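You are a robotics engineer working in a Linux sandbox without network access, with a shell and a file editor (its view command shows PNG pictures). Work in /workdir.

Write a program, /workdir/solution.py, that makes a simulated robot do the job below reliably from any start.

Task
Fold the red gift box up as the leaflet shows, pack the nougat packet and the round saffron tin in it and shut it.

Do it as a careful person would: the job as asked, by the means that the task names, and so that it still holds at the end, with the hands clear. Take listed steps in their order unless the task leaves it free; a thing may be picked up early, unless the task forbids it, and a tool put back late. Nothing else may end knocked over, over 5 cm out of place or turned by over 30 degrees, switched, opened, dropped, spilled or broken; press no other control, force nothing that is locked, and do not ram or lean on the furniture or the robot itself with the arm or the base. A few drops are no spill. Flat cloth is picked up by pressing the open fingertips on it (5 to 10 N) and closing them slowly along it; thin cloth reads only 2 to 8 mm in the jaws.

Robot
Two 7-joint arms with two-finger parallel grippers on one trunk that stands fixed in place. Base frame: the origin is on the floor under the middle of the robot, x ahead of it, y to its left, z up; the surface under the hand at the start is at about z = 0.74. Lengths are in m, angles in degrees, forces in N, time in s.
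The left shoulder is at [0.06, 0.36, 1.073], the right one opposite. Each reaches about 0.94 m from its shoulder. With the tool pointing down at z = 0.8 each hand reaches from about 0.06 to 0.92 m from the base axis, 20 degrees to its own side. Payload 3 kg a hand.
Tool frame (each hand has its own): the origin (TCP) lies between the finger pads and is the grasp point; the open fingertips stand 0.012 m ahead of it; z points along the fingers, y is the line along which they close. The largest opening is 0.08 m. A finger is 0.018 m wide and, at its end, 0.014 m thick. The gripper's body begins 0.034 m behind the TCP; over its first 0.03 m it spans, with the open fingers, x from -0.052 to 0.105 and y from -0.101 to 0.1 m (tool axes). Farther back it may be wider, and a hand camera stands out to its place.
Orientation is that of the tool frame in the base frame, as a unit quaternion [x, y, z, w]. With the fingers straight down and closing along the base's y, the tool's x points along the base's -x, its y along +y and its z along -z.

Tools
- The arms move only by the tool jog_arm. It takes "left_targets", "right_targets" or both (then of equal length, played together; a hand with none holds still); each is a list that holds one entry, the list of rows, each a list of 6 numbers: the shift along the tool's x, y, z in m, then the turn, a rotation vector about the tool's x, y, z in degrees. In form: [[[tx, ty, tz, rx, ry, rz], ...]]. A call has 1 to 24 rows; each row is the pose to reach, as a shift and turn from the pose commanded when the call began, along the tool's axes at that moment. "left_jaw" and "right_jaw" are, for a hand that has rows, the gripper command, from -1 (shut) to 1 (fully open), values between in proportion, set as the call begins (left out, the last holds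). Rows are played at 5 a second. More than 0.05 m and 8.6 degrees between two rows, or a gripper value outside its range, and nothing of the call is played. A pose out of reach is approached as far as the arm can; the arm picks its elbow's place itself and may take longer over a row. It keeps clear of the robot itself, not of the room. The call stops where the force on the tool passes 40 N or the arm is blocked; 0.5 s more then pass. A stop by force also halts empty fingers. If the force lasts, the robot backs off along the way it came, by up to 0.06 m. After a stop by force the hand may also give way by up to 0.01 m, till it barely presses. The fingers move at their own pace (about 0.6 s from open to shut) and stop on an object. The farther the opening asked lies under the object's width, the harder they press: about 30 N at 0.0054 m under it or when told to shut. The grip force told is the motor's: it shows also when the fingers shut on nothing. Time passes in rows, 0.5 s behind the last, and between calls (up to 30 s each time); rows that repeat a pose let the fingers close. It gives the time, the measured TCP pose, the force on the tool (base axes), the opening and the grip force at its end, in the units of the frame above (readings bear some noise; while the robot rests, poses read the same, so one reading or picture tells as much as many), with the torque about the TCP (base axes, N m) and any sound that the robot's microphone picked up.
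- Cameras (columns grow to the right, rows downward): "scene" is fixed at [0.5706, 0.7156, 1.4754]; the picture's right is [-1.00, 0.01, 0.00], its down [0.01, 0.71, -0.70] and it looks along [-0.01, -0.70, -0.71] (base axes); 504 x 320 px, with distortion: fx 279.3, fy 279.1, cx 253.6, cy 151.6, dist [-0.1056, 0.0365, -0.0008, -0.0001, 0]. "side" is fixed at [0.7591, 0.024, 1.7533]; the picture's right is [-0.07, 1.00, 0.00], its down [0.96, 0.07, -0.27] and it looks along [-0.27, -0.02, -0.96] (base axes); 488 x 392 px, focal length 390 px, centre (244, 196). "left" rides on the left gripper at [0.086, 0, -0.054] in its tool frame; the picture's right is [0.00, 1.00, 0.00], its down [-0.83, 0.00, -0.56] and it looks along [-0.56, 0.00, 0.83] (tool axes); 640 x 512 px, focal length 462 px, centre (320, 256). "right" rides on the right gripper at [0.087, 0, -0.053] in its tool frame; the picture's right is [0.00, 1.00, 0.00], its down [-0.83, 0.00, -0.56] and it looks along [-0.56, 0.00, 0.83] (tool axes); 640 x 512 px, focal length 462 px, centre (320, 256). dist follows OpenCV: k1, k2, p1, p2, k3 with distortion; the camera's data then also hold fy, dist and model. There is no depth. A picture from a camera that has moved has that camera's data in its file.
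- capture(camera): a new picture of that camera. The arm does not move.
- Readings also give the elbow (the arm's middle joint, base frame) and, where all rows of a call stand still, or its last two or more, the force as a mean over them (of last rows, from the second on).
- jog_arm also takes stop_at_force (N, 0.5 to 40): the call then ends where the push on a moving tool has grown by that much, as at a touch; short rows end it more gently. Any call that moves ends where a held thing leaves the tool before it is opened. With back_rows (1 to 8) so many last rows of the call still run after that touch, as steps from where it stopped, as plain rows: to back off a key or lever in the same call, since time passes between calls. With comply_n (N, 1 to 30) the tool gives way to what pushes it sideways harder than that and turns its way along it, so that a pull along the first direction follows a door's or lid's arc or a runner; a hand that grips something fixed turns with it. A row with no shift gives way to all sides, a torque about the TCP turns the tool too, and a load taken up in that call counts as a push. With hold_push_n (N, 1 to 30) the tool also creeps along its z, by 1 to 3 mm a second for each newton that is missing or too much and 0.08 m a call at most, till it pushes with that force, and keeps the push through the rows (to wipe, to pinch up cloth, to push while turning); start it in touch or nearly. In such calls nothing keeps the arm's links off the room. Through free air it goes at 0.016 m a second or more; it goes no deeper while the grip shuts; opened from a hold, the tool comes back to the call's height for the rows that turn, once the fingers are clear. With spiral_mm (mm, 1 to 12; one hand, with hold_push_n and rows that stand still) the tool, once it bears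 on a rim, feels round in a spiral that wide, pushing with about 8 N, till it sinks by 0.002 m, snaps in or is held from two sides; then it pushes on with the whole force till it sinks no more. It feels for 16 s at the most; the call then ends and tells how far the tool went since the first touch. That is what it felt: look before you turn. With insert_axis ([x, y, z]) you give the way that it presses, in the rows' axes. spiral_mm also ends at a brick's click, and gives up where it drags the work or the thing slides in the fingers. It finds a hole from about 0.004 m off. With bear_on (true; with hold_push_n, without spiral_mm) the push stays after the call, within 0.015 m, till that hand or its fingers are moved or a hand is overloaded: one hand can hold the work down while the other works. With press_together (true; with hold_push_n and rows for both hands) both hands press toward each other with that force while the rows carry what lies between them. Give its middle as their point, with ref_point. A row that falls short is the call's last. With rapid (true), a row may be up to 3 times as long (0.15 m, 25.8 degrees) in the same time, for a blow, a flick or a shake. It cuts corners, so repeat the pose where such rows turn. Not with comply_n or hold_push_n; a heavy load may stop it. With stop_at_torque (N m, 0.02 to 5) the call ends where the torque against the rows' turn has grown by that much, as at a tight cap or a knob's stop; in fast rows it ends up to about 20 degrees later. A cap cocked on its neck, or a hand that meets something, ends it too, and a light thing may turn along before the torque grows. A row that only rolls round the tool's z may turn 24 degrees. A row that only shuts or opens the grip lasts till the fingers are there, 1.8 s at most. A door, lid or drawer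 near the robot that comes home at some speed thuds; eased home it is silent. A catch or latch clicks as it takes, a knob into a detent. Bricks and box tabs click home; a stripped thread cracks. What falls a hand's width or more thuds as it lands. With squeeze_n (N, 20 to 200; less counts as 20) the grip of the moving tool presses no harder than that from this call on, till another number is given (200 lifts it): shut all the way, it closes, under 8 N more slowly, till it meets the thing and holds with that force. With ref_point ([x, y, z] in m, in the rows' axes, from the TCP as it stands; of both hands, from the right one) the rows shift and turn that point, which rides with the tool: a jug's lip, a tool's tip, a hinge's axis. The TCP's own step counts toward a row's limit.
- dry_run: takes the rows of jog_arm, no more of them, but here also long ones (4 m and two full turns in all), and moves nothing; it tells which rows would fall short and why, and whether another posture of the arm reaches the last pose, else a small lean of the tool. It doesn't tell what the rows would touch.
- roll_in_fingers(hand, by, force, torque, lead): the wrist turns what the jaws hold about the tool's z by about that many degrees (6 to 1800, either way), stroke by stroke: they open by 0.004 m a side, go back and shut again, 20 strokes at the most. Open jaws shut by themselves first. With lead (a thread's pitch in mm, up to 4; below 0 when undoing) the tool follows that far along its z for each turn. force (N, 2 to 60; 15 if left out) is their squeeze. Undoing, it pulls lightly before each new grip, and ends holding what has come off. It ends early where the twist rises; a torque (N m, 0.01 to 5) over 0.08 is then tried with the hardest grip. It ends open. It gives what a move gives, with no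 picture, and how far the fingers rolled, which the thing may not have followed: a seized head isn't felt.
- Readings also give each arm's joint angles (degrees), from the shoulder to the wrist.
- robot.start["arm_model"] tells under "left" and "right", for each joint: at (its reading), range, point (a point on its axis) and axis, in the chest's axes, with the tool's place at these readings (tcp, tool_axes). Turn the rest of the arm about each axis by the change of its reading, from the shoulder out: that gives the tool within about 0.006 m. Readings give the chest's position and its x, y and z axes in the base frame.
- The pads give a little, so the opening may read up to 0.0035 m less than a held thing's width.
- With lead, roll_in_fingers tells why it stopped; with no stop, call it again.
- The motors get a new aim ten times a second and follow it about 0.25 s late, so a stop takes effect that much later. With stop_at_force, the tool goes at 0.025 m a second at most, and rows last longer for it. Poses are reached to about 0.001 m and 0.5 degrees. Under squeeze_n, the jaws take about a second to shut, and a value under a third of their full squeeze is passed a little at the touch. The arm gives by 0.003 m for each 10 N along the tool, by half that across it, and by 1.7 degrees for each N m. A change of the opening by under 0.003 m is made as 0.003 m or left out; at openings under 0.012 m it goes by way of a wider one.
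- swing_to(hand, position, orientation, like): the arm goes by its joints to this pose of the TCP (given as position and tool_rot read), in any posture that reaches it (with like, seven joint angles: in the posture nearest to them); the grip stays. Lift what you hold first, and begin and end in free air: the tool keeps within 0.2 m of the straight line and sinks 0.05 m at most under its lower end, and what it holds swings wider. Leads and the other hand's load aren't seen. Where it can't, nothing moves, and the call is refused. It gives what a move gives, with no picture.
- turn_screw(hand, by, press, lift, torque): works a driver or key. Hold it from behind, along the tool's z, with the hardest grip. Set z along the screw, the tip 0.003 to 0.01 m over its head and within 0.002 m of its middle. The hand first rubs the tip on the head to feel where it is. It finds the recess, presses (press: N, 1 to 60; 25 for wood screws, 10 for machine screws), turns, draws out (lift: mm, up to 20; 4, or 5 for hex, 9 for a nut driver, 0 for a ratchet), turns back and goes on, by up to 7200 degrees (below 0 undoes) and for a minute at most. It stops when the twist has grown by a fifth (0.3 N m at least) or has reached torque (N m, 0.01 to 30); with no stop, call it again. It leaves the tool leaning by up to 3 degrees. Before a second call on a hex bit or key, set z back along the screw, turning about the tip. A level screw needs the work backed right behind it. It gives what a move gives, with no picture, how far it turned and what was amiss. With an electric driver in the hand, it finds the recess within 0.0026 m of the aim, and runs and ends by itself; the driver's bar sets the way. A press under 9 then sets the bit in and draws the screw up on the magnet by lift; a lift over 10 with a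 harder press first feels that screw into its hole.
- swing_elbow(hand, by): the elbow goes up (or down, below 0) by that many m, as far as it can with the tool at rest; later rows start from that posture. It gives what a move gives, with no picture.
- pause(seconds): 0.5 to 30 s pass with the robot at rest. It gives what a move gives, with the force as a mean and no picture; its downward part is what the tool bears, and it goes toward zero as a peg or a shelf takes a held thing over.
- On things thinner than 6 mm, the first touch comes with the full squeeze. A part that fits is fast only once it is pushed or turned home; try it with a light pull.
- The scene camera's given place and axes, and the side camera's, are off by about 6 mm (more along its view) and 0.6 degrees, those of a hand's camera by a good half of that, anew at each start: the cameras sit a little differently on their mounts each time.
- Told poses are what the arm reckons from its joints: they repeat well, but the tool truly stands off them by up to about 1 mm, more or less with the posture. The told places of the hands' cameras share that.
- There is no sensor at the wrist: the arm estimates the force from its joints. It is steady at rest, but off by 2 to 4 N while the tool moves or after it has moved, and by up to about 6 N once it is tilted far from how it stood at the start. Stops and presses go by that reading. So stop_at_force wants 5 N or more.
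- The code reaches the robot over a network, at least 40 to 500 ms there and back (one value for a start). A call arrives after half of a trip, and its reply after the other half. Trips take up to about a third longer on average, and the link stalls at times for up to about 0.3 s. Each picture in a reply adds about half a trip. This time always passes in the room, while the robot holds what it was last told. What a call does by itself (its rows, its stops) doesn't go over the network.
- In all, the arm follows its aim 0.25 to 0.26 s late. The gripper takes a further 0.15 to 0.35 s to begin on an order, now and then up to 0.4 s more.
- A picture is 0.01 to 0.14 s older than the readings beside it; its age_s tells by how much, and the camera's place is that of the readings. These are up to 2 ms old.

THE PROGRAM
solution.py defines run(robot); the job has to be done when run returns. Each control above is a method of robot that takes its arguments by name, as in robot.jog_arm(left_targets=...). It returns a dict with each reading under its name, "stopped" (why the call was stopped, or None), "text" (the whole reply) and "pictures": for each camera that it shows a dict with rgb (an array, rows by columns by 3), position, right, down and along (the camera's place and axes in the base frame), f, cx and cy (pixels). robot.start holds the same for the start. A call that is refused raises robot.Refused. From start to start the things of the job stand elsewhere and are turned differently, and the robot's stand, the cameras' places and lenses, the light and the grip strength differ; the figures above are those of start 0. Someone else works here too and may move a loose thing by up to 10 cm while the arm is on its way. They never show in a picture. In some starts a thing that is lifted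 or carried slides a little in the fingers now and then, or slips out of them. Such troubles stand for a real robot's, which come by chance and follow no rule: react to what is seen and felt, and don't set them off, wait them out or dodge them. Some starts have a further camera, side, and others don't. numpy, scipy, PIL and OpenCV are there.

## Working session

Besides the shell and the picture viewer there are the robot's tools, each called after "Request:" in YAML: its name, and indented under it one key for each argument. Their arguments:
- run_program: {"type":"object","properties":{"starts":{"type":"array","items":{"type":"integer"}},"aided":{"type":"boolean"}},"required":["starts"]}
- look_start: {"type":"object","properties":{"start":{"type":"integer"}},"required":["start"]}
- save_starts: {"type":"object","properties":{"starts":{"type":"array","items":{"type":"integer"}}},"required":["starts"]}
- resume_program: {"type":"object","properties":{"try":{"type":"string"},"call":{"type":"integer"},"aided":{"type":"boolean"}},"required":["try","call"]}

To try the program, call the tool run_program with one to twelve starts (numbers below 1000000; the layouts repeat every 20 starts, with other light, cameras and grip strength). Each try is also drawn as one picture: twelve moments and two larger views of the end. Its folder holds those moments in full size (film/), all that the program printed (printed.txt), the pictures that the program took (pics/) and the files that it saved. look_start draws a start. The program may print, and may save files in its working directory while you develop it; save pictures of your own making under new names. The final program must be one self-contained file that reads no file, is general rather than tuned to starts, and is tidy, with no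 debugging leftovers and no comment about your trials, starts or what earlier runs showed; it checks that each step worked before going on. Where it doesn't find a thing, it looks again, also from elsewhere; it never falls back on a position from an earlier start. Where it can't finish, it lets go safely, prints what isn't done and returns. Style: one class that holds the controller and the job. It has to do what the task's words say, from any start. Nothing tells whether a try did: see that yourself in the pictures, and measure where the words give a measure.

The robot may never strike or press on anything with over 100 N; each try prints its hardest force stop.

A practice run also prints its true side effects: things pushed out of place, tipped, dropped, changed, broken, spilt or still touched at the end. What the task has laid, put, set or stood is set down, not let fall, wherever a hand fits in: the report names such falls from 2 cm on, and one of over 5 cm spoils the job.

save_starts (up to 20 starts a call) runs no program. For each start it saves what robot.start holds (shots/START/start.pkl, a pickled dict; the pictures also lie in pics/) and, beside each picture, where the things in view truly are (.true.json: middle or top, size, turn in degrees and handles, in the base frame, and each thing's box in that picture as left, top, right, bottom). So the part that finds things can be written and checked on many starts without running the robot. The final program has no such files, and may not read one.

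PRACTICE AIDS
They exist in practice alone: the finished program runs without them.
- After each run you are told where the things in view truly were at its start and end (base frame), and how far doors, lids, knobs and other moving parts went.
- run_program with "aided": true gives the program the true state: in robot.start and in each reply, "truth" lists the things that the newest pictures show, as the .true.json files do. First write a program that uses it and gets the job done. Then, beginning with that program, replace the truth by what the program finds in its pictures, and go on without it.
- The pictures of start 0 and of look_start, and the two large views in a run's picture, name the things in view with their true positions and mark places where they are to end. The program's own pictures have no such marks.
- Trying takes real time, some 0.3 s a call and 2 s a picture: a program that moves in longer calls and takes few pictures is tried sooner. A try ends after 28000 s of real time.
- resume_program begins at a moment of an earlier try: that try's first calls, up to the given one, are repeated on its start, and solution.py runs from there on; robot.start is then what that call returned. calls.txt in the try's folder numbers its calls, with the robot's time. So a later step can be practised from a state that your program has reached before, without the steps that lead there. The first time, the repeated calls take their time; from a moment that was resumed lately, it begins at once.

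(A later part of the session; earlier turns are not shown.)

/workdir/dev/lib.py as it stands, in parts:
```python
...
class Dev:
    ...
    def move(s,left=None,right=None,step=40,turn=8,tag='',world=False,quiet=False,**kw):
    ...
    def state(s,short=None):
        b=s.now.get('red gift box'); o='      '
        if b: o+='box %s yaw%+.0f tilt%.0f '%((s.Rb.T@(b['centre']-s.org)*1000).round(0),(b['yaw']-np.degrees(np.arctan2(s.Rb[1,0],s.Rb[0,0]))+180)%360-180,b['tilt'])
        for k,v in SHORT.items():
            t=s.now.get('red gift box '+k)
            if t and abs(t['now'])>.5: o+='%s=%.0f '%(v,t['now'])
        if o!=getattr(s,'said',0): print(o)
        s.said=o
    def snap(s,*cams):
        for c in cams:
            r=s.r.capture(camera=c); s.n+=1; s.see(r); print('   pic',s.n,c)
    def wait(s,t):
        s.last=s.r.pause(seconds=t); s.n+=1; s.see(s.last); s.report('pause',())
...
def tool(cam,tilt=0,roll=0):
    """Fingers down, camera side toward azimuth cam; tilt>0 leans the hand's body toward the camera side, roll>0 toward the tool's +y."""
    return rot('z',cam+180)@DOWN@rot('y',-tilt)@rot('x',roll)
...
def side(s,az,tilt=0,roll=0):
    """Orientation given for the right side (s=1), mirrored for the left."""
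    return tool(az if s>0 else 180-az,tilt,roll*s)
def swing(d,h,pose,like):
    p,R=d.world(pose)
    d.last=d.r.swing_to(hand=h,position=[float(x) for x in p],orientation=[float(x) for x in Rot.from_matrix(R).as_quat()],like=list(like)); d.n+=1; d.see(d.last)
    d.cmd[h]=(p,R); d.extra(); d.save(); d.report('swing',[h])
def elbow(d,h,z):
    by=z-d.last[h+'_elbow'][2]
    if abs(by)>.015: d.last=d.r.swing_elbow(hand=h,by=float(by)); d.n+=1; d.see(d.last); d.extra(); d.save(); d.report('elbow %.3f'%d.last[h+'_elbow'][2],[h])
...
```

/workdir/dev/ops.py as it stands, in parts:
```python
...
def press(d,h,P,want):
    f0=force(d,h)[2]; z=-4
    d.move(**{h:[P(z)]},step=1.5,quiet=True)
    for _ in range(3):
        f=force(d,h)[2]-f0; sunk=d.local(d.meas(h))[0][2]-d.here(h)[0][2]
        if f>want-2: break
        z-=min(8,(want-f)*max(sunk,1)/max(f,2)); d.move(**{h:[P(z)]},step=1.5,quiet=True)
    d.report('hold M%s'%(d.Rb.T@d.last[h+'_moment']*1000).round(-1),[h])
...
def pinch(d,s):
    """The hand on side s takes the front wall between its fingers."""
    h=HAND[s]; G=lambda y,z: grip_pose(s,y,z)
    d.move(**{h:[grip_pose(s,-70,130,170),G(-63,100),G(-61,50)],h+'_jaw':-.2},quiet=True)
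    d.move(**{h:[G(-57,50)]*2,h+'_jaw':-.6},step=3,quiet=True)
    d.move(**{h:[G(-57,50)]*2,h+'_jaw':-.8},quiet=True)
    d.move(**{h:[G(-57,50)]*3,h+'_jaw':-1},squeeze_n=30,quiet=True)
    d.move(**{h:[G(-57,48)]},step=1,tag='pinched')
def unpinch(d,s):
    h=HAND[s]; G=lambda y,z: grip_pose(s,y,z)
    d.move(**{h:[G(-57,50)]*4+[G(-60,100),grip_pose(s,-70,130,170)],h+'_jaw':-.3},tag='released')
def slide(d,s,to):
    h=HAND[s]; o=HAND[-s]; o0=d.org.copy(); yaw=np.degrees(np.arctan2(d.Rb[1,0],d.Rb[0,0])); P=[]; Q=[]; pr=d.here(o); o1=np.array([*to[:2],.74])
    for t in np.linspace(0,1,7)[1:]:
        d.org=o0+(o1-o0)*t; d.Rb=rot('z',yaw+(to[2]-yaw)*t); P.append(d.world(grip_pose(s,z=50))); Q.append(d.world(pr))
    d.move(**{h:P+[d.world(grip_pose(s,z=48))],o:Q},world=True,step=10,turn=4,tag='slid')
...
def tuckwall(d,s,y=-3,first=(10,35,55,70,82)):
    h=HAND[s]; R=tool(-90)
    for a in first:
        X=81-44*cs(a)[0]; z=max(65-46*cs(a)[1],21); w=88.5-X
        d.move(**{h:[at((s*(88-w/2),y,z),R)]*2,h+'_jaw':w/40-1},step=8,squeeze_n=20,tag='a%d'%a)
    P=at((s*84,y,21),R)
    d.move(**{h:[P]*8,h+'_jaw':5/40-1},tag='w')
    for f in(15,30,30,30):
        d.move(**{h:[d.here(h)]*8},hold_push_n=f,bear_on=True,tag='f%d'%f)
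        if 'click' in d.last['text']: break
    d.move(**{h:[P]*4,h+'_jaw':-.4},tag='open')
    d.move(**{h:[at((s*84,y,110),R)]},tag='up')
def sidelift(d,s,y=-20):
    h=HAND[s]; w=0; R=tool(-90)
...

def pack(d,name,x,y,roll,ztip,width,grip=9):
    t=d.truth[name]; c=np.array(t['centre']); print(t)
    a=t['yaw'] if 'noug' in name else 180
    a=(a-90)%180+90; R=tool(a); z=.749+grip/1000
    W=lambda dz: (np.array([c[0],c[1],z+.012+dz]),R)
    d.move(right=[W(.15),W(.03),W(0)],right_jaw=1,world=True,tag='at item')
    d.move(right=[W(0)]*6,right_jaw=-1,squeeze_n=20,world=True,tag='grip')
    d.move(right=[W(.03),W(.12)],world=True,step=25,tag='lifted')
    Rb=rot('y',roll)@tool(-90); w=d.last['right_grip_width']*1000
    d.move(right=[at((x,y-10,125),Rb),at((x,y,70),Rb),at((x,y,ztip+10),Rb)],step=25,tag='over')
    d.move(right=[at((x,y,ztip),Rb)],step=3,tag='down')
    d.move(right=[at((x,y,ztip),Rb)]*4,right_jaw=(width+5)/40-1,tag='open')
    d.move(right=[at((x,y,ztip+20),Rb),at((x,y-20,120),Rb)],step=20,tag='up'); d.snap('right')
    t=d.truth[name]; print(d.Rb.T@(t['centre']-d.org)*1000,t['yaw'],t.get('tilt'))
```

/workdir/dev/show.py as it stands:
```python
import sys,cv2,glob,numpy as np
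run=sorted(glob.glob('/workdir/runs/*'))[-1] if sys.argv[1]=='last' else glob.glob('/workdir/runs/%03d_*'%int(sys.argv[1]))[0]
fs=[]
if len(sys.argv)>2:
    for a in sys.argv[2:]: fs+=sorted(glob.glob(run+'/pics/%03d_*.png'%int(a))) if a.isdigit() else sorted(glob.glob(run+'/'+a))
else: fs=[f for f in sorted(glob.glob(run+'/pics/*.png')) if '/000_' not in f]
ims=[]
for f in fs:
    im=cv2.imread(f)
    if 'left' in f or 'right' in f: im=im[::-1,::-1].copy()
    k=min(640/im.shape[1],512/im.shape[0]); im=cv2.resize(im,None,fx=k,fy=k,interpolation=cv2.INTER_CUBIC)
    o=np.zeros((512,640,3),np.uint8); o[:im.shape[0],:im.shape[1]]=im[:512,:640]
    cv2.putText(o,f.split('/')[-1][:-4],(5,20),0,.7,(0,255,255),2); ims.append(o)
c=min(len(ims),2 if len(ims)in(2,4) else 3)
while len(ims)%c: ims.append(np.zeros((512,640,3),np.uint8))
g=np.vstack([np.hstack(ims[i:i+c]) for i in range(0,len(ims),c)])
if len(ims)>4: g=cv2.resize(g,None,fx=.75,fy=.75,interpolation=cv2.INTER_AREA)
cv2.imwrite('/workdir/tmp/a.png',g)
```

Request:
resume_program:
  try: "061_start13"
  call: 177
  aided: true

```text
start 13: the program ran to its end; ended at 486 s after 12 calls; force stops 1, the hardest at 40 N; side effects: none; picture: runs/066_start13/film.png
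truly, at the start (base frame, m): red gift box middle [0.472, 0.203, 0.741], turned -7.0 degrees; nougat packet middle [0.494, -0.176, 0.759], turned 118.0 degrees; red gift box inside top [0.473, 0.207, 0.742], turned -7.0 degrees; round saffron tin middle [0.576, -0.125, 0.758], turned 130.0 degrees; gift board middle [0.532, -0.152, 0.744], turned 122.0 degrees; red gift box back wall middle [0.483, 0.29, 0.741], turned to -0.0 degrees (shut 90.0, open 0.0); red gift box lid middle [0.494, 0.375, 0.741], turned to 0.0 degrees (shut 90.0, open 0.0); red gift box right back ear middle [0.59, 0.274, 0.741], turned to 0.0 degrees (shut 90.0, open 0.0); red gift box left back ear middle [0.376, 0.302, 0.741], turned to 0.0 degrees (shut 90.0, open 0.0); red gift box right lid wing middle [0.595, 0.363, 0.741], turned to 0.0 degrees (shut 90.0, open 0.0); red gift box right outer wall middle [0.588, 0.188, 0.741], turned to -0.0 degrees (shut 90.0, open 0.0); red gift box left lid wing middle [0.395, 0.389, 0.741], turned to 0.0 degrees (shut 90.0, open 0.0); red gift box right front ear middle [0.568, 0.105, 0.741], turned to -0.0 degrees (shut 90.0, open 0.0); red gift box left outer wall middle [0.356, 0.218, 0.741], turned to -0.0 degrees (shut 90.0, open 0.0); red gift box right wall top middle [0.621, 0.184, 0.741], turned to 0.0 degrees (shut 90.0, open 0.0); red gift box tuck flap middle [0.505, 0.457, 0.741], turned to -0.0 degrees (shut 90.0, open 0.0)
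truly, at the end (base frame, m): red gift box middle [0.489, 0.18, 0.741], turned -90.0 degrees; nougat packet middle [0.494, -0.176, 0.759], turned 118.0 degrees; red gift box inside top [0.493, 0.18, 0.742], turned -90.0 degrees; round saffron tin middle [0.577, -0.125, 0.758], turned 130.0 degrees; gift board middle [0.532, -0.152, 0.744], turned 122.0 degrees; red gift box left wall top middle [0.489, 0.264, 0.803], turned to 86.7 degrees (shut 90.0, open 0.0); red gift box left lid wing middle [0.542, 0.281, 0.859], turned to 1.2 degrees (shut 90.0, open 0.0); red gift box left outer wall middle [0.489, 0.266, 0.772], turned to 89.6 degrees (shut 90.0, open 0.0); red gift box left inner wall middle [0.489, 0.261, 0.773], turned to 92.6 degrees (shut 90.0, open 0.0); red gift box front wall middle [0.433, 0.179, 0.772], turned to 90.0 degrees (shut 90.0, open 0.0); red gift box lid middle [0.543, 0.18, 0.858], turned to 3.9 degrees (shut 90.0, open 0.0); red gift box tuck flap middle [0.538, 0.18, 0.94], turned to -0.3 degrees (shut 90.0, open 0.0); red gift box back wall middle [0.546, 0.18, 0.772], turned to 89.3 degrees (shut 90.0, open 0.0); red gift box right outer wall middle [0.49, 0.094, 0.772], turned to 89.6 degrees (shut 90.0, open 0.0); red gift box right wall top middle [0.49, 0.096, 0.803], turned to 89.1 degrees (shut 90.0, open 0.0); red gift box right lid wing middle [0.542, 0.079, 0.859], turned to 3.0 degrees (shut 90.0, open 0.0)
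truly, parts that move: red gift box back wall turns from 90 (shut) to 0 (open) degrees: -0 at the start, -0 to 89.3 on the way, 89.3 at the end; red gift box lid turns from 90 (shut) to 0 (open) degrees: 0 at the start, 0 to 5.8 on the way, 3.9 at the end; red gift box right back ear turns from 90 (shut) to 0 (open) degrees: 0 at the start, 0 to 0 on the way, 0 at the end; red gift box left back ear turns from 90 (shut) to 0 (open) degrees: 0 at the start, 0 to 0 on the way, 0 at the end; red gift box right lid wing turns from 90 (shut) to 0 (open) degrees: 0 at the start, 0 to 3.8 on the way, 3 at the end; red gift box right outer wall turns from 90 (shut) to 0 (open) degrees: -0 at the start, -0 to 90.5 on the way, 89.6 at the end; red gift box left lid wing turns from 90 (shut) to 0 (open) degrees: 0 at the start, 0 to 1.2 on the way, 1.2 at the end; red gift box right front ear turns from 90 (shut) to 0 (open) degrees: -0 at the start, -0 to 90.3 on the way, 89.8 at the end
state restored
   pic 1 side
#2 462s w | r p[84 -2 33] e[-0.1  0.8  0.1] F[2 0 0] w6.1
      box [-0. -1.  1.] yaw+0 tilt0 F=90 B=87 lid=6 RFe=90 Lo=90 Ro=90 Rt=54 Ri=126 Lw=1 Rw=4 
#3 465s f15 | r p[84 -1 32] e[-0.4  1.6 -1. ] F[ 7 -4 14] w6.1
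      box [-0. -1.  1.] yaw+0 tilt0 F=90 B=87 lid=6 RFe=90 Lo=90 Ro=90 Rt=56 Ri=124 Lw=1 Rw=4 
   >> heard: click, click
#4 467s f30 | r p[83  0 29] e[-0.9  2.5 -3.5] F[ 11 -11  30] w6.7
      box [-0. -1.  1.] yaw+0 tilt0 F=90 B=89 lid=6 RFe=90 Lo=90 Ro=90 Rt=89 Ri=91 Lw=1 Rw=4 
#5 470s open | r p[82  0 29] e[-2.1  2.7 -3.7] F[11 -9 30] w23.5
      box [-0. -1.  1.] yaw+0 tilt0 F=90 B=89 lid=6 RFe=90 Lo=90 Ro=90 Rt=90 Ri=90 Lw=1 Rw=4 
#6 471s up | r p[ 83  -3 100] e[ -1.3  -0.5 -21.6] F[ 1  0 -1] w23.5
      box [-0. -1.  1.] yaw+0 tilt0 F=90 B=89 lid=4 RFe=90 Lo=90 Ro=90 Rt=89 Ri=90 Lw=1 Rw=3 
#8 478s slid | l p[-46 -57  50] e[-0.5  0.2  2. ] F[-2  1  5] w2.0 q104 -62 -116 150 -82 33 -30 | r p[169 -41 131] e[ -1.   -0.6 -21. ] F[0 0 0] w23.5 q41 17 3 130 -2 34 45
#9 481s released | l p[-171  -70  130] e[-0.7 -0.4 -0.3] F[ 0  0 -2] w27.8 q70 -62 -96 157 -62 48 -58
   pic 10 side
   pic 11 scene
{'name': 'nougat packet', 'centre': [0.494, -0.176, 0.759], 'size': [0.085, 0.05, 0.02], 'yaw': 118.0, 'tilt': 0, 'foot_top_z': [0.749, 0.769]}
#12 485s at item | r p[355   4  21] e[-1.1 -0.2 -8.7] F[ 0  0 -1] w80.0 q30 26 -6 140 9 14 79
      box [-0. -1.  1.] yaw+0 tilt0 F=90 B=89 lid=4 RFe=90 Lo=90 Lt=87 Li=93 Ro=90 Rt=89 Lw=1 
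   STOP stopped in row 12 (right hand): the force on the tool passed its limit at 40 N (the readings are from after the stop); the commanded pose is now the measured one
```

```bash
cd /workdir; python3 - <<'EOF'
s=open('dev/ops.py').read()
s=s.replace("""    d.move(**{h:[P]*4,h+'_jaw':-.4},tag='open')
    d.move(**{h:[at((s*84,y,110),R)]},tag='up')
""","""    d.move(**{h:[P]*4+[at((s*84,y,125),R)],h+'_jaw':-.4},tag='up')
    swing(d,h,at((s*170,-40,140),R),d.last[h+'_joint angles'])
""")
open('dev/ops.py','w').write(s)
EOF
cat > solution.py <<'EOF'
import sys; sys.path.insert(0,'/workdir')
from dev.ops import *
def run(robot):
    d=Dev(robot); d.snap('side'); tuckwall(d,1,first=()); d.showq=True
    slide(d,-1,(.49,.18,-90)); unpinch(d,-1); d.snap('side','scene')
    pack(d,'nougat packet',-31,5,6,15,50); pack(d,'round saffron tin',26,8,0,24,51)
    d.snap('scene')
EOF
```

```text
(no output)
```

Request:
resume_program:
  try: "061_start13"
  call: 177
  aided: true

```text
start 13: the program ran to its end; ended at 527 s after 27 calls; force stops 0; side effects: none; picture: runs/067_start13/film.png
truly, at the start (base frame, m): red gift box middle [0.472, 0.203, 0.741], turned -7.0 degrees; nougat packet middle [0.494, -0.176, 0.759], turned 118.0 degrees; red gift box inside top [0.473, 0.207, 0.742], turned -7.0 degrees; round saffron tin middle [0.576, -0.125, 0.758], turned 130.0 degrees; gift board middle [0.532, -0.152, 0.744], turned 122.0 degrees; red gift box back wall middle [0.483, 0.29, 0.741], turned to -0.0 degrees (shut 90.0, open 0.0); red gift box lid middle [0.494, 0.375, 0.741], turned to 0.0 degrees (shut 90.0, open 0.0); red gift box right back ear middle [0.59, 0.274, 0.741], turned to 0.0 degrees (shut 90.0, open 0.0); red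 gift box left back ear middle [0.376, 0.302, 0.741], turned to 0.0 degrees (shut 90.0, open 0.0); red gift box right lid wing middle [0.595, 0.363, 0.741], turned to 0.0 degrees (shut 90.0, open 0.0); red gift box right outer wall middle [0.588, 0.188, 0.741], turned to -0.0 degrees (shut 90.0, open 0.0); red gift box left lid wing middle [0.395, 0.389, 0.741], turned to 0.0 degrees (shut 90.0, open 0.0); red gift box right front ear middle [0.568, 0.105, 0.741], turned to -0.0 degrees (shut 90.0, open 0.0); red gift box left outer wall middle [0.356, 0.218, 0.741], turned to -0.0 degrees (shut 90.0, open 0.0); red gift box right wall top middle [0.621, 0.184, 0.741], turned to 0.0 degrees (shut 90.0, open 0.0); red gift box tuck flap middle [0.505, 0.457, 0.741], turned to -0.0 degrees (shut 90.0, open 0.0)
truly, at the end (base frame, m): red gift box middle [0.501, 0.181, 0.741], turned -82.0 degrees; nougat packet middle [0.496, 0.211, 0.752], turned -176.0 degrees; red gift box inside top [0.505, 0.182, 0.742], turned -82.0 degrees; round saffron tin middle [0.498, -0.155, 0.758], turned 130.0 degrees; red gift box lid middle [0.551, 0.189, 0.858], turned to 6.3 degrees (shut 90.0, open 0.0); red gift box right wall top middle [0.513, 0.098, 0.803], turned to 89.1 degrees (shut 90.0, open 0.0); red gift box tuck flap middle [0.545, 0.188, 0.94], turned to -2.7 degrees (shut 90.0, open 0.0); red gift box front wall middle [0.446, 0.173, 0.772], turned to 90.1 degrees (shut 90.0, open 0.0); red gift box right lid wing middle [0.565, 0.089, 0.859], turned to 3.2 degrees (shut 90.0, open 0.0); red gift box right inner wall middle [0.513, 0.101, 0.773], turned to 90.2 degrees (shut 90.0, open 0.0); red gift box right outer wall middle [0.514, 0.096, 0.772], turned to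 89.6 degrees (shut 90.0, open 0.0); red gift box left wall top middle [0.488, 0.264, 0.803], turned to 86.7 degrees (shut 90.0, open 0.0); red gift box left lid wing middle [0.536, 0.288, 0.859], turned to 1.2 degrees (shut 90.0, open 0.0); red gift box back wall middle [0.557, 0.189, 0.772], turned to 89.4 degrees (shut 90.0, open 0.0); red gift box left outer wall middle [0.488, 0.266, 0.772], turned to 89.6 degrees (shut 90.0, open 0.0); red gift box left inner wall middle [0.489, 0.261, 0.773], turned to 92.7 degrees (shut 90.0, open 0.0)
truly, parts that move: red gift box back wall turns from 90 (shut) to 0 (open) degrees: -0 at the start, -0 to 89.4 on the way, 89.4 at the end; red gift box lid turns from 90 (shut) to 0 (open) degrees: 0 at the start, 0 to 6.3 on the way, 6.3 at the end; red gift box right back ear turns from 90 (shut) to 0 (open) degrees: 0 at the start, 0 to 0 on the way, 0 at the end; red gift box left back ear turns from 90 (shut) to 0 (open) degrees: 0 at the start, 0 to 0 on the way, 0 at the end; red gift box right lid wing turns from 90 (shut) to 0 (open) degrees: 0 at the start, 0 to 3.8 on the way, 3.2 at the end; red gift box right outer wall turns from 90 (shut) to 0 (open) degrees: -0 at the start, -0 to 90.4 on the way, 89.6 at the end; red gift box left lid wing turns from 90 (shut) to 0 (open) degrees: 0 at the start, 0 to 1.2 on the way, 1.2 at the end; red gift box right front ear turns from 90 (shut) to 0 (open) degrees: -0 at the start, -0 to 90.1 on the way, 89.5 at the end
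 0.05, 0.02], 'yaw': 118.0, 'tilt': 0, 'foot_top_z': [0.749, 0.769]}
#11 486s at item | r p[356   3  30] e[ 0.  -0.6 -0.1] F[1 1 0] w80.0 q51 27 -23 139 33 18 61
      box [-0. -1.  1.] yaw+0 tilt0 F=90 B=89 lid=4 RFe=90 Lo=90 Lt=87 Li=93 Ro=90 Rt=89 Lw=1 
#12 489s grip | r p[356   4  30] e[ 0.  -0.1  0.1] F[1 1 0] w48.1 q51 27 -23 139 33 19 61
      box [-0. -1.  1.] yaw+0 tilt0 F=90 B=89 lid=4 Lo=90 Lt=87 Li=93 Ro=90 Rt=89 Lw=1 Rw=3 
#13 492s lifted | r p[356   4 150] e[-0.2  0.3  0.2] F[ 1  0 -2] w48.1 q64 7 -40 143 8 32 79
      box [-0. -1.  1.] yaw+0 tilt0 F=90 B=89 lid=4 RFe=90 Lo=90 Lt=87 Li=93 Rt=89 Lw=1 Rw=3 
#14 497s over | r p[-30   5  37] e[0.1 0.1 0.2] F[ 1 -1 -1] w48.1 q62 51 -11 87 20 38 40
      box [-12.   7.   1.] yaw+4 tilt0 F=90 B=89 lid=4 RFe=90 Lo=90 Lt=87 Li=93 Ro=90 Rt=89 Ri=90 Lw=1 Rw=3 
#15 498s down | r p[-29   5  27] e[ 0.4  0.4 -0.2] F[ 0  0 -1] w48.1 q61 53 -11 87 20 38 40
      box [-5.  8.  1.] yaw+3 tilt0 F=90 B=89 lid=4 RFe=90 Lo=90 Lt=87 Li=93 Ro=90 Rt=89 Ri=90 Lw=1 Rw=3 
#16 500s open | r p[-30   5  27] e[0.2 0.2 0.2] F[0 0 0] w55.1 q61 53 -11 87 20 38 40
#17 503s up | r p[-30 -15 132] e[-0.2  0.4 -0.1] F[ 0  1 -2] w55.1 q64 39 -13 94 17 44 43
      box [-5.  8.  1.] yaw+3 tilt0 F=90 B=89 lid=4 tuck=-1 RFe=90 Lo=90 Lt=87 Li=93 Rt=89 Ri=90 Lw=1 Rw=3 
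   pic 18 right
[-32.   5.  12.] 180.0 0
{'name': 'round saffron tin', 'centre': [0.576, -0.125, 0.758], 'size': [0.051, 0.051, 0.018], 'yaw': 130.0, 'tilt': 0, 'foot_top_z': [0.749, 0.767]}
#19 507s at item | r p[305  86  30] e[-0.2  0.5  0.2] F[ 1 -1  0] w80.0 q43 35 -17 121 22 27 9
      box [-4. 10.  1.] yaw+4 tilt0 F=90 B=89 lid=4 tuck=-3 Lo=90 Lt=87 Li=93 Ro=90 Rt=89 Lw=1 Rw=3 
#20 513s grip | r p[305  86  30] e[-0.3  0.2  0.4] F[ 1 -1  0] w0.0 q43 35 -17 121 22 27 9
#21 515s lifted | r p[305  86 151] e[-0.2  0.   0.8] F[ 2 -1 -1] w0.0 q48 20 -24 124 12 39 16
#22 519s over | r p[26  8 46] e[0.1 0.1 0.1] F[ 1 -1  1] w0.0 q62 46 -14 96 16 40 40
      box [-17.  10.   1.] yaw+9 tilt0 F=90 B=89 lid=6 tuck=-3 Lo=90 Lt=87 Li=93 Ro=90 Rt=89 Ri=90 Lw=1 Rw=3 
#23 521s down | r p[26  8 37] e[0.1 0.3 0.6] F[ 0 -1  0] w0.0 q62 47 -14 95 16 39 40
#24 523s open | r p[26  8 37] e[0.1 0.3 0.6] F[ 0 -1  0] w56.0 q62 47 -14 95 16 39 40
      box [-1. 11.  1.] yaw+8 tilt0 F=90 B=89 lid=6 tuck=-3 Lo=90 Lt=87 Li=93 Ro=90 Rt=89 Ri=90 Lw=1 Rw=3 
#25 525s up | r p[ 26 -12 132] e[ 0.3  0.4 -0.1] F[ 0  0 -1] w56.0 q65 35 -16 101 13 46 43
   pic 26 right
[335.   8.  18.] 130.0 0
   pic 27 scene
```

```bash
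cd /workdir; python3 - <<'EOF'
s=open('dev/ops.py').read()
a=s.index('def pack')
s=s[:a]+'''def pack(d,name,x,y,roll,ztip,width,grip=9,off=0):
    lean=5
    def W(dz):
        t=d.truth[name]; c=np.array(t['centre']); a=t['yaw'] if 'noug' in name else 180
        a=(a-90)%180+90; R=tool(a,lean); c[:2]+=np.array(cs(a))*off/1000; c[2]=.749+grip/1000+dz
        return c-R[:,2]*.012,R
    for i in range(3):
        c=d.truth[name]['centre']
        d.move(right=[W(.09)],right_jaw=1,world=True,tag='hover'); d.snap('right')
        if c==d.truth[name]['centre']: break
    d.move(right=[W(.03),W(0)],world=True,tag='at item')
    d.move(right=[W(0)]*6,right_jaw=-1,squeeze_n=20,world=True,tag='grip')
    d.move(right=[W(.03),W(.1)],world=True,step=25,tag='lifted')
    Rb=rot('y',roll)@tool(-90,lean); y-=off
    d.move(right=[at((250,-30,110),Rb),at((x,y-10,105),Rb),at((x,y,85),Rb),at((x,y,ztip+10),Rb)],step=25,tag='over')
    d.move(right=[at((x,y,ztip),Rb)],step=3,tag='down')
    d.move(right=[at((x,y,ztip),Rb)]*4,right_jaw=(width+5)/40-1,tag='open')
    d.move(right=[at((x,y,75),Rb),at((x,y-20,110),Rb)],step=20,tag='up'); d.snap('right')
    t=d.truth[name]; print(d.Rb.T@(t['centre']-d.org)*1000,t['yaw'],t.get('tilt'))
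    d.move(right=[at((250,-30,110),Rb)],quiet=True)
'''
open('dev/ops.py','w').write(s)
EOF
cat > solution.py <<'EOF'
import sys; sys.path.insert(0,'/workdir')
from dev.ops import *
def run(robot):
    d=Dev(robot); d.snap('side')
    pack(d,'nougat packet',-31,5,6,16,50,9,10); pack(d,'round saffron tin',26,-3,0,24,51)
    d.snap('scene')
EOF
grep -n capture runs/067_start13/calls.txt | tail
```

```text
105:105 313.8 s capture
130:130 364.8 s capture
146:146 392.9 s capture
172:172 450.6 s capture
178:178 459.6 s capture
186:186 481.2 s capture
187:187 481.9 s capture
195:195 503.3 s capture
203:203 525.6 s capture
204:204 526.2 s capture
```

Request:
resume_program:
  try: "067_start13"
  call: 185
  aided: true

```text
start 13: the program ran to its end; ended at 529 s after 24 calls; force stops 0; side effects: none; picture: runs/068_start13/film.png
truly, at the start (base frame, m): red gift box middle [0.472, 0.203, 0.741], turned -7.0 degrees; nougat packet middle [0.494, -0.176, 0.759], turned 118.0 degrees; red gift box inside top [0.473, 0.207, 0.742], turned -7.0 degrees; round saffron tin middle [0.576, -0.125, 0.758], turned 130.0 degrees; gift board middle [0.532, -0.152, 0.744], turned 122.0 degrees; red gift box back wall middle [0.483, 0.29, 0.741], turned to -0.0 degrees (shut 90.0, open 0.0); red gift box lid middle [0.494, 0.375, 0.741], turned to 0.0 degrees (shut 90.0, open 0.0); red gift box right back ear middle [0.59, 0.274, 0.741], turned to 0.0 degrees (shut 90.0, open 0.0); red gift box left back ear middle [0.376, 0.302, 0.741], turned to 0.0 degrees (shut 90.0, open 0.0); red gift box right lid wing middle [0.595, 0.363, 0.741], turned to 0.0 degrees (shut 90.0, open 0.0); red gift box right outer wall middle [0.588, 0.188, 0.741],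 turned to -0.0 degrees (shut 90.0, open 0.0); red gift box left lid wing middle [0.395, 0.389, 0.741], turned to 0.0 degrees (shut 90.0, open 0.0); red gift box right front ear middle [0.568, 0.105, 0.741], turned to -0.0 degrees (shut 90.0, open 0.0); red gift box left outer wall middle [0.356, 0.218, 0.741], turned to -0.0 degrees (shut 90.0, open 0.0); red gift box right wall top middle [0.621, 0.184, 0.741], turned to 0.0 degrees (shut 90.0, open 0.0); red gift box tuck flap middle [0.505, 0.457, 0.741], turned to -0.0 degrees (shut 90.0, open 0.0)
truly, at the end (base frame, m): red gift box middle [0.488, 0.18, 0.741], turned -90.0 degrees; nougat packet middle [0.495, 0.212, 0.752], turned -179.0 degrees; red gift box inside top [0.492, 0.18, 0.742], turned -90.0 degrees; round saffron tin middle [0.481, 0.154, 0.751], turned 129.0 degrees; red gift box left wall top middle [0.488, 0.264, 0.803], turned to 86.7 degrees (shut 90.0, open 0.0); red gift box left lid wing middle [0.541, 0.281, 0.859], turned to 1.2 degrees (shut 90.0, open 0.0); red gift box left outer wall middle [0.488, 0.266, 0.772], turned to 89.6 degrees (shut 90.0, open 0.0); red gift box left inner wall middle [0.488, 0.261, 0.773], turned to 92.7 degrees (shut 90.0, open 0.0); gift board middle [0.532, -0.152, 0.744], turned 122.0 degrees; red gift box right lid wing middle [0.541, 0.079, 0.859], turned to 3.2 degrees (shut 90.0, open 0.0); red gift box right wall top middle [0.489, 0.096, 0.803], turned to 89.1 degrees (shut 90.0, open 0.0); red gift box right outer wall middle [0.489, 0.094, 0.772], turned to 89.6 degrees (shut 90.0, open 0.0); red gift box front wall middle [0.432, 0.18, 0.772], turned to 90.1 degrees (shut 90.0, open 0.0); red gift box lid middle [0.542, 0.18, 0.858],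 turned to 3.9 degrees (shut 90.0, open 0.0); red gift box tuck flap middle [0.538, 0.18, 0.94], turned to -0.4 degrees (shut 90.0, open 0.0); red gift box back wall middle [0.545, 0.18, 0.772], turned to 89.3 degrees (shut 90.0, open 0.0)
truly, parts that move: red gift box back wall turns from 90 (shut) to 0 (open) degrees: -0 at the start, -0 to 89.3 on the way, 89.3 at the end; red gift box lid turns from 90 (shut) to 0 (open) degrees: 0 at the start, 0 to 5.8 on the way, 3.9 at the end; red gift box right back ear turns from 90 (shut) to 0 (open) degrees: 0 at the start, 0 to 0 on the way, 0 at the end; red gift box left back ear turns from 90 (shut) to 0 (open) degrees: 0 at the start, 0 to 0 on the way, 0 at the end; red gift box right lid wing turns from 90 (shut) to 0 (open) degrees: 0 at the start, 0 to 3.8 on the way, 3.2 at the end; red gift box right outer wall turns from 90 (shut) to 0 (open) degrees: -0 at the start, -0 to 90.4 on the way, 89.6 at the end; red gift box left lid wing turns from 90 (shut) to 0 (open) degrees: 0 at the start, 0 to 1.2 on the way, 1.2 at the end; red gift box right front ear turns from 90 (shut) to 0 (open) degrees: -0 at the start, -0 to 90.1 on the way, 89.5 at the end
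state restored
   pic 1 side
#2 484s hover | r p[347  -1 120] e[ 0.5 -0.1  0.2] F[ 0  0 -2] w80.0
      box [-0. -1.  1.] yaw+0 tilt0 F=90 B=89 lid=4 Lo=90 Lt=87 Li=93 Ro=90 Rt=89 Lw=1 Rw=3 
   pic 3 right
#4 486s at item | r p[346  -2  30] e[-0.6 -0.3  0.2] F[0 0 0] w80.0
      box [-0. -1.  1.] yaw+0 tilt0 F=90 B=89 lid=4 Lo=90 Lt=87 Li=93 Rt=89 Lw=1 Rw=3 
#5 490s grip | r p[346  -1  30] e[ 0.1 -0.1  0.1] F[ 0  0 -1] w48.1
#6 492s lifted | r p[346  -1 130] e[-0.5 -0.2  0.3] F[ 1 -1 -2] w48.1
#7 498s over | r p[-29  -6  38] e[0.5 0.3 0.1] F[ 1 -1 -1] w48.1
#8 499s down | r p[-29  -6  28] e[0.5 0.1 0. ] F[ 1  1 -1] w48.1
#9 501s open | r p[-30  -6  28] e[0.3 0.1 0.3] F[0 1 0] w55.1
      box [-2. -1.  1.] yaw+0 tilt0 F=90 B=89 lid=4 Lo=90 Lt=87 Li=93 Rt=89 Lw=1 Rw=3 
#10 504s up | r p[-29 -26 122] e[0.6 0.2 0.3] F[1 0 0] w55.1
   pic 11 right
[-33.   5.  12.] -180.0 0
#13 509s hover | r p[305  85 120] e[ 0.4  0.2 -0.2] F[ 0  0 -1] w80.0
      box [-2. -1.  1.] yaw+0 tilt0 F=90 B=89 lid=4 Lo=90 Lt=87 Li=93 Ro=90 Rt=89 Lw=1 Rw=3 
   pic 14 right
#15 511s at item | r p[305  86  30] e[0.  0.6 0.4] F[ 1 -1 -1] w80.0
      box [-2. -1.  1.] yaw+0 tilt0 F=90 B=89 lid=4 Lo=90 Lt=87 Li=93 Rt=89 Lw=1 Rw=3 
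#16 513s grip | r p[333  13  30] e[0.1 0.3 0.3] F[ 0 -1 -1] w49.9
#17 515s lifted | r p[333   6 130] e[ 0.2 -0.7 -0.1] F[ 2  0 -2] w49.9
#18 519s over | r p[26 -4 47] e[-0.1 -0.2  0.6] F[ 1  0 -1] w49.9
#19 521s down | r p[26 -4 36] e[ 0.1 -0.4  0.2] F[ 0 -1  0] w49.9
#20 523s open | r p[26 -4 36] e[ 0.1 -0.4  0.4] F[ 1 -1  0] w55.7
      box [-0. -2.  1.] yaw+0 tilt0 F=90 B=89 lid=4 Lo=90 Lt=87 Li=93 Rt=89 Lw=1 Rw=3 
#21 525s up | r p[ 26 -25 122] e[ 0.  -0.7 -0.4] F[ 0  0 -1] w55.7
   pic 22 right
[26. -9. 11.] 129.0 0
   pic 24 scene
```

```bash
cd /workdir; ls runs | tail -3; tail -3 runs/068_start13/calls.txt; python3 dev/show.py 68 $(ls runs/068_start13/pics | grep right.png | grep -v '^000' | cut -c1-3 | tail -4 | xargs)
```

```text
066_start13
067_start13
068_start13
207 525.7 s capture
208 528.1 s jog_arm
209 528.6 s capture
```

View /workdir/tmp/a.png

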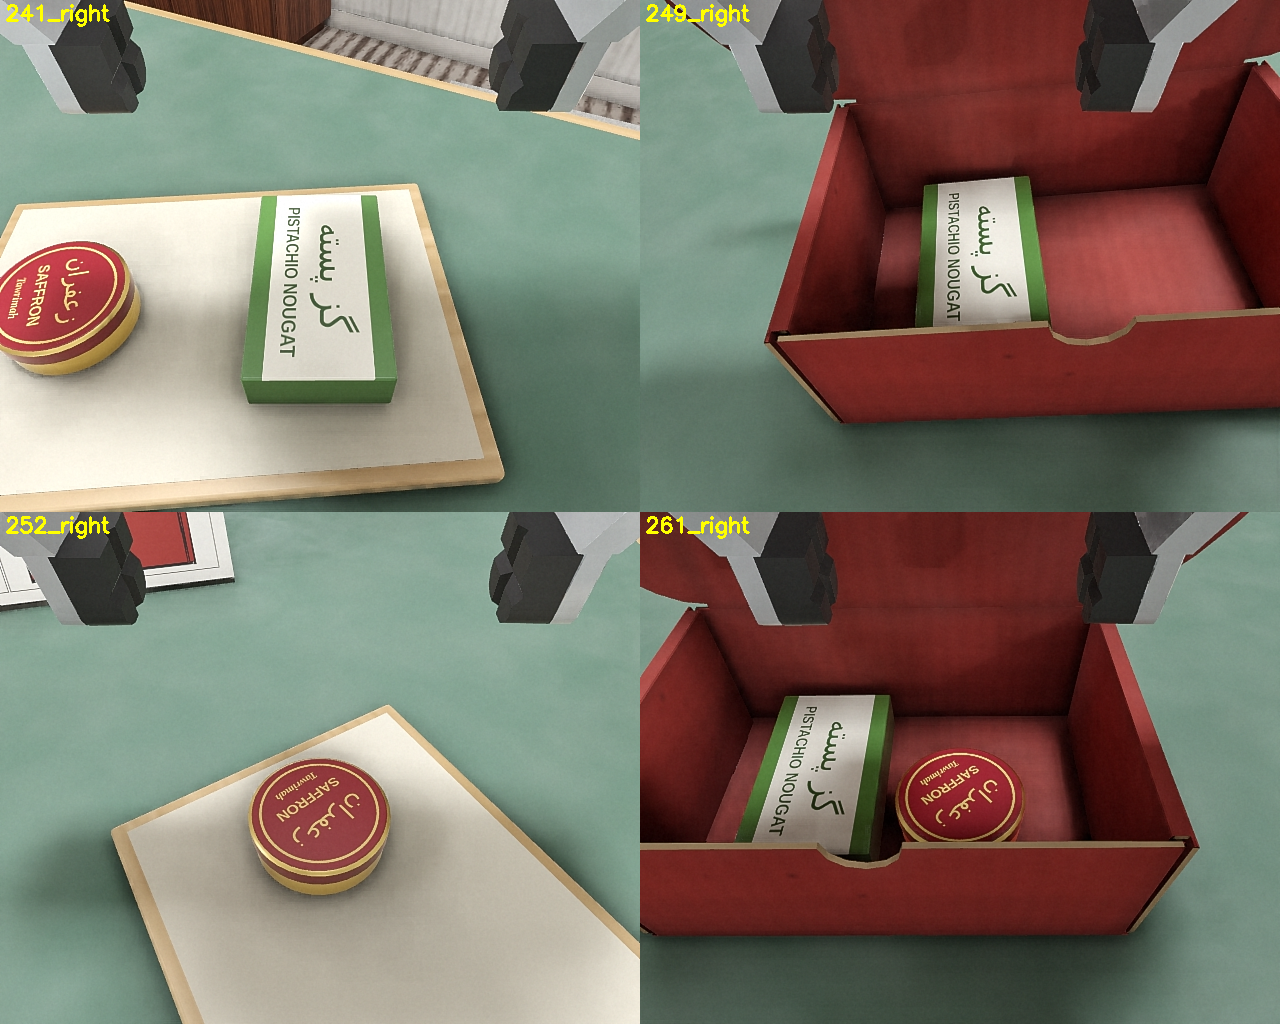

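```bash
cd /workdir; cat >> dev/ops.py <<'EOF'

def wing(d,s,gap=12,hold=5):
    h=HAND[s]; R=side(s,0,55); w=48; z=121
    def P(a,L,off=0,w=w,z=z):
        c,n=cs(a); k=np.interp(a,(70,110),(14,0))
        return at((s*(78+L*c+(1+off)*n),55-L*n+(1+off)*c,z),R,(-9,s*(w/2+k),12))
    d.move(**{h:[at((s*230,20,150),R),at((s*220,105,130),R),P(0,75,14),P(0,36,14)],h+'_jaw':w/40-1},tag='behind wing')
    d.move(**{h:[P(a,L) for a,L in((0,36),(15,37),(30,38),(45,40),(60,42),(75,42),(90,40),(105,38),(120,36),(135,34))]},step=10,tag='swept')
    Q=lambda w: at((s*51,56.5-w/2,z),R,(-9,0,12))
    for w in(32,22,gap): d.move(**{h:[Q(w)]*2,h+'_jaw':w/40-1},squeeze_n=20,tag='w%d'%w)
    d.wait(hold)
    d.move(**{h:[Q(gap),at((s*51,50,z),R,(-9,0,12)),at((s*60,46,z),R,(-9,0,12)),at((s*100,46,z+10),R,(-9,0,12))],h+'_jaw':0},step=8,tag='off')
    d.move(**{h:[at((s*170,20,170),R)]},quiet=True)
def ledge(d,s):
    h=HAND[s]; R=side(s,0,20); P=lambda z: at((s*83,0,65+z),R,(-9,0,12))
    d.move(**{h:[at((s*140,0,130),R),P(8)],h+'_jaw':.9},quiet=True)
    press(d,h,P,16)
def lidpoint(th,tau,rho,x=10):
    return np.array([x,56.5-110*cs(th)[1]-rho*cs(th+tau)[1],63+110*cs(th)[0]+rho*cs(th+tau)[0]])
def tuckfold(d):
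    h='right'; Rx=lambda b: rot('x',b)@tool(0)
    G=lambda th,tau,rho=35: at(lidpoint(th,tau,rho),Rx(th+tau),(0,0,0))
    d.move(right=[at((170,20,270),side(1,0,25)),G(0,0,85),G(0,0)],right_jaw=.5,tag='at tuck')
    d.move(right=[G(0,0)]*2,right_jaw=-.5,quiet=True)
    d.move(right=[G(0,0)]*3,right_jaw=-1,squeeze_n=20,tag='tuck gripped')
    d.move(right=[G(-t/4,t) for t in(10,20,30,40,50,50,50,50,50,50,50,50,50,50)],tag='bent')
    C=lambda th,tau,off=(0,0,0): at(lidpoint(th,tau,54)+off,Rx(max(0,th+tau-90)),(0,40,-34))
    d.move(right=[G(-12.5,50)]*3+[C(-3,25,(0,-22,15))],right_jaw=1,tag='open')
    for way in(((-5,35),(-8,50)),((-14,70),(-18,90)),((-20,108),(-20,125))):
        d.move(right=[C(*a) for a in way],step=10,tag='palm')
    d.wait(5)
    d.move(right=[C(-15,105),C(-8,80),C(-8,80,(0,0,65))],step=15,tag='palm off')
def close(d):
    R=tool(0)
    F=lambda th,tau,up=0: at(lidpoint(th,tau,35)+(0,0,1+up),R,(0,40,12))
    d.move(right=[F(-5,80,25),F(-5,85,8)],step=10,tag='on tuck')
    for way in(((-2,92),(5,105)),((15,112),(30,112)),((45,112),(55,112)),((62,111),(66,110))):
        d.move(right=[F(*a) for a in way],step=10,tag='curl')
    d.snap('right')
    T=lambda y,z: at((10,y,z),R,(0,40,12))
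    d.move(right=[T(-52,71),T(-57,68)],step=4,tag='in')
    d.move(right=[T(-60,65)],step=2,tag='down')
    d.move(right=[T(-60,100)],step=8,tag='up'); d.wait(2); d.snap('right')
EOF
cat > solution.py <<'EOF'
import sys; sys.path.insert(0,'/workdir')
from dev.ops import *
def run(robot):
    d=Dev(robot); d.snap('side'); d.showq=True
    pinch(d,1); d.move(left=[at((-230,-20,150),side(-1,0,55))],tag='ready'); elbow(d,'left',1.21)
    wing(d,-1); d.snap('side'); d.state(); ledge(d,-1); unpinch(d,1); wing(d,1); d.snap('side','scene'); d.state()
EOF
```

```text
(no output)
```

Request:
resume_program:
  try: "068_start13"
  call: 208
  aided: true

```text
start 13: the program ran to its end; ended at 605 s after 31 calls; force stops 0; side effects: gift box left dust is still touched; gift box left roll is still touched; picture: runs/069_start13/film.png
truly, at the start (base frame, m): red gift box middle [0.472, 0.203, 0.741], turned -7.0 degrees; nougat packet middle [0.494, -0.176, 0.759], turned 118.0 degrees; red gift box inside top [0.473, 0.207, 0.742], turned -7.0 degrees; round saffron tin middle [0.576, -0.125, 0.758], turned 130.0 degrees; gift board middle [0.532, -0.152, 0.744], turned 122.0 degrees; red gift box back wall middle [0.483, 0.29, 0.741], turned to -0.0 degrees (shut 90.0, open 0.0); red gift box lid middle [0.494, 0.375, 0.741], turned to 0.0 degrees (shut 90.0, open 0.0); red gift box right back ear middle [0.59, 0.274, 0.741], turned to 0.0 degrees (shut 90.0, open 0.0); red gift box left back ear middle [0.376, 0.302, 0.741], turned to 0.0 degrees (shut 90.0, open 0.0); red gift box right lid wing middle [0.595, 0.363, 0.741], turned to 0.0 degrees (shut 90.0, open 0.0); red gift box right outer wall middle [0.588, 0.188, 0.741], turned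 to -0.0 degrees (shut 90.0, open 0.0); red gift box left lid wing middle [0.395, 0.389, 0.741], turned to 0.0 degrees (shut 90.0, open 0.0); red gift box right front ear middle [0.568, 0.105, 0.741], turned to -0.0 degrees (shut 90.0, open 0.0); red gift box left outer wall middle [0.356, 0.218, 0.741], turned to -0.0 degrees (shut 90.0, open 0.0); red gift box right wall top middle [0.621, 0.184, 0.741], turned to 0.0 degrees (shut 90.0, open 0.0); red gift box tuck flap middle [0.505, 0.457, 0.741], turned to -0.0 degrees (shut 90.0, open 0.0)
truly, at the end (base frame, m): red gift box middle [0.493, 0.179, 0.741], turned -90.0 degrees; nougat packet middle [0.499, 0.212, 0.752], turned -180.0 degrees; red gift box inside top [0.497, 0.179, 0.742], turned -90.0 degrees; round saffron tin middle [0.484, 0.154, 0.751], turned 129.0 degrees; red gift box left wall top middle [0.493, 0.263, 0.803], turned to 86.6 degrees (shut 90.0, open 0.0); red gift box left outer wall middle [0.493, 0.265, 0.772], turned to 90.1 degrees (shut 90.0, open 0.0); red gift box left inner wall middle [0.493, 0.26, 0.773], turned to 92.7 degrees (shut 90.0, open 0.0); red gift box left front ear middle [0.462, 0.263, 0.771], turned to 90.0 degrees (shut 90.0, open 0.0); red gift box left back ear middle [0.525, 0.263, 0.771], turned to 89.6 degrees (shut 90.0, open 0.0); red gift box left lid wing middle [0.525, 0.248, 0.858], turned to 112.3 degrees (shut 90.0, open 0.0); red gift box front wall middle [0.437, 0.18, 0.772], turned to 89.5 degrees (shut 90.0, open 0.0); red gift box right lid wing middle [0.522, 0.103, 0.858], turned to 93.5 degrees (shut 90.0, open 0.0); red gift box back wall middle [0.549, 0.179, 0.772], turned to 89.7 degrees (shut 90.0, open 0.0); red gift box lid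 middle [0.546, 0.179, 0.858], turned to 3.9 degrees (shut 90.0, open 0.0); red gift box right wall top middle [0.493, 0.096, 0.803], turned to 89.0 degrees (shut 90.0, open 0.0); red gift box tuck flap middle [0.543, 0.179, 0.94], turned to -4.0 degrees (shut 90.0, open 0.0)
truly, parts that move: red gift box back wall turns from 90 (shut) to 0 (open) degrees: -0 at the start, -0 to 90.4 on the way, 89.7 at the end; red gift box lid turns from 90 (shut) to 0 (open) degrees: 0 at the start, 0 to 19.5 on the way, 3.9 at the end; red gift box right back ear turns from 90 (shut) to 0 (open) degrees: 0 at the start, 0 to 0 on the way, 0 at the end; red gift box left back ear turns from 90 (shut) to 0 (open) degrees: 0 at the start, 0 to 89.6 on the way, 89.6 at the end; red gift box right lid wing turns from 90 (shut) to 0 (open) degrees: 0 at the start, 0 to 165.4 on the way, 93.5 at the end; red gift box right outer wall turns from 90 (shut) to 0 (open) degrees: -0 at the start, -0 to 89.6 on the way, 89.6 at the end; red gift box left lid wing turns from 90 (shut) to 0 (open) degrees: 0 at the start, 0 to 160.1 on the way, 112.3 at the end; red gift box right front ear turns from 90 (shut) to 0 (open) degrees: -0 at the start, -0 to 89.5 on the way, 89.5 at the end
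-18 29 -91
      box [ 1. -0.  1.] yaw+0 tilt0 F=90 B=89 lid=4 RFe=90 Lo=90 Lt=87 Li=93 Ro=90 Rt=89 Lw=133 Rw=3 
#12 556s w22 | l p[-66  46 120] e[-0.2  0.3 -0.1] F[ 2  0 -3] w22.6 q100 -67 -110 139 -17 29 -91
      box [ 1. -0.  1.] yaw+0 tilt0 F=90 B=89 lid=3 RFe=90 Lo=90 Lt=87 Li=93 Ro=90 Rt=89 Lw=142 Rw=3 
#13 558s w12 | l p[-66  50 121] e[ 0.2 -0.3  0.2] F[ 2  0 -2] w11.9 q101 -67 -110 138 -17 30 -91
      box [ 1. -0.  1.] yaw+0 tilt0 F=90 B=90 lid=3 RFe=90 Lo=90 Lt=87 Li=93 Ro=90 Rt=89 Lw=160 Rw=3 
#14 563s pause
      box [ 1. -0.  1.] yaw+0 tilt0 F=90 B=89 lid=3 RFe=90 Lo=90 Lt=87 Li=93 Ro=90 Rt=89 Lw=160 Rw=3 
#15 567s off | l p[-115   46  131] e[0.2 0.4 0.1] F[ 3  0 -1] w40.0 q94 -66 -108 138 -16 36 -94
      box [0. 0. 1.] yaw+0 tilt0 F=90 B=89 lid=4 RFe=90 Lo=90 Lt=87 Li=93 Ro=90 Rt=89 Lw=94 Rw=3 
   pic 17 side
#20 576s hold M[-310. -570.  110.] | l p[-96   1  73] e[-0.1  0.6 11.5] F[ 0 -7 36] w75.7 q116 -35 -121 148 -31 18 -69
      box [1. 1. 1.] yaw+0 tilt0 F=89 B=89 lid=4 RFe=90 Lo=90 Lt=87 Li=93 Ro=90 Rt=89 Lw=111 Rw=3 
#21 580s released | r p[170 -70 130] e[-0.4  0.4  0. ] F[1 1 0] w27.8 q32 13 15 140 47 16 -88
#22 583s behind wing | r p[128 109 121] e[-0.7  0.5  0.2] F[ 2  2 -1] w47.8 q17 36 16 108 82 38 -132
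      box [1. 1. 1.] yaw+0 tilt0 F=89 B=89 lid=4 RFe=90 Lo=90 Lt=87 Li=93 Ro=90 Rt=89 Lw=112 Rw=3 
#23 588s swept | r p[ 69  54 120] e[-0.3  0.  -0.7] F[ 2  0 -1] w47.8 q21 36 20 109 89 32 -134
      box [1. 1. 1.] yaw+0 tilt0 F=89 B=89 lid=2 RFe=90 Lo=90 Lt=87 Li=93 Ro=90 Rt=89 Lw=110 Rw=133 
#24 589s w32 | r p[ 66  41 120] e[ 0.   0.4 -0.1] F[4 1 0] w31.3 q21 35 21 111 91 30 -136
      box [1. 2. 2.] yaw+0 tilt0 F=89 B=90 lid=3 tuck=-1 RFe=90 Lo=90 Lt=87 Li=93 Ro=90 Rt=89 Lw=113 Rw=134 
#25 591s w22 | r p[ 66  46 120] e[ 0.1  0.4 -0.2] F[ 2  0 -1] w22.3 q21 35 21 110 90 31 -135
      box [1. 2. 2.] yaw+0 tilt0 F=89 B=90 lid=3 tuck=-3 RFe=90 Lo=90 Lt=87 Li=93 Ro=90 Rt=89 Lw=113 Rw=144 
#26 592s w12 | r p[ 66  51 120] e[-0.2  0.7 -0.4] F[2 1 0] w9.6 q21 36 21 110 89 31 -135
      box [1. 2. 2.] yaw+0 tilt1 F=89 B=90 lid=3 tuck=-4 RFe=90 Lo=90 Lt=87 Li=93 Ro=90 Rt=89 Lw=114 Rw=165 
#27 598s pause
      box [1. 3. 1.] yaw+0 tilt0 F=90 B=90 lid=4 tuck=-4 RFe=90 Lo=90 Lt=87 Li=93 Ro=90 Rt=89 Lw=113 Rw=160 
#28 602s off | r p[115  47 130] e[-0.4  0.7 -0.2] F[ 1  1 -1] w40.0 q17 30 20 117 90 35 -137
      box [1. 3. 1.] yaw+0 tilt0 F=90 B=90 lid=4 tuck=-4 RFe=90 Lo=90 Lt=87 Li=93 Ro=90 Rt=89 Lw=112 Rw=94 
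   pic 30 side
   pic 31 scene
```

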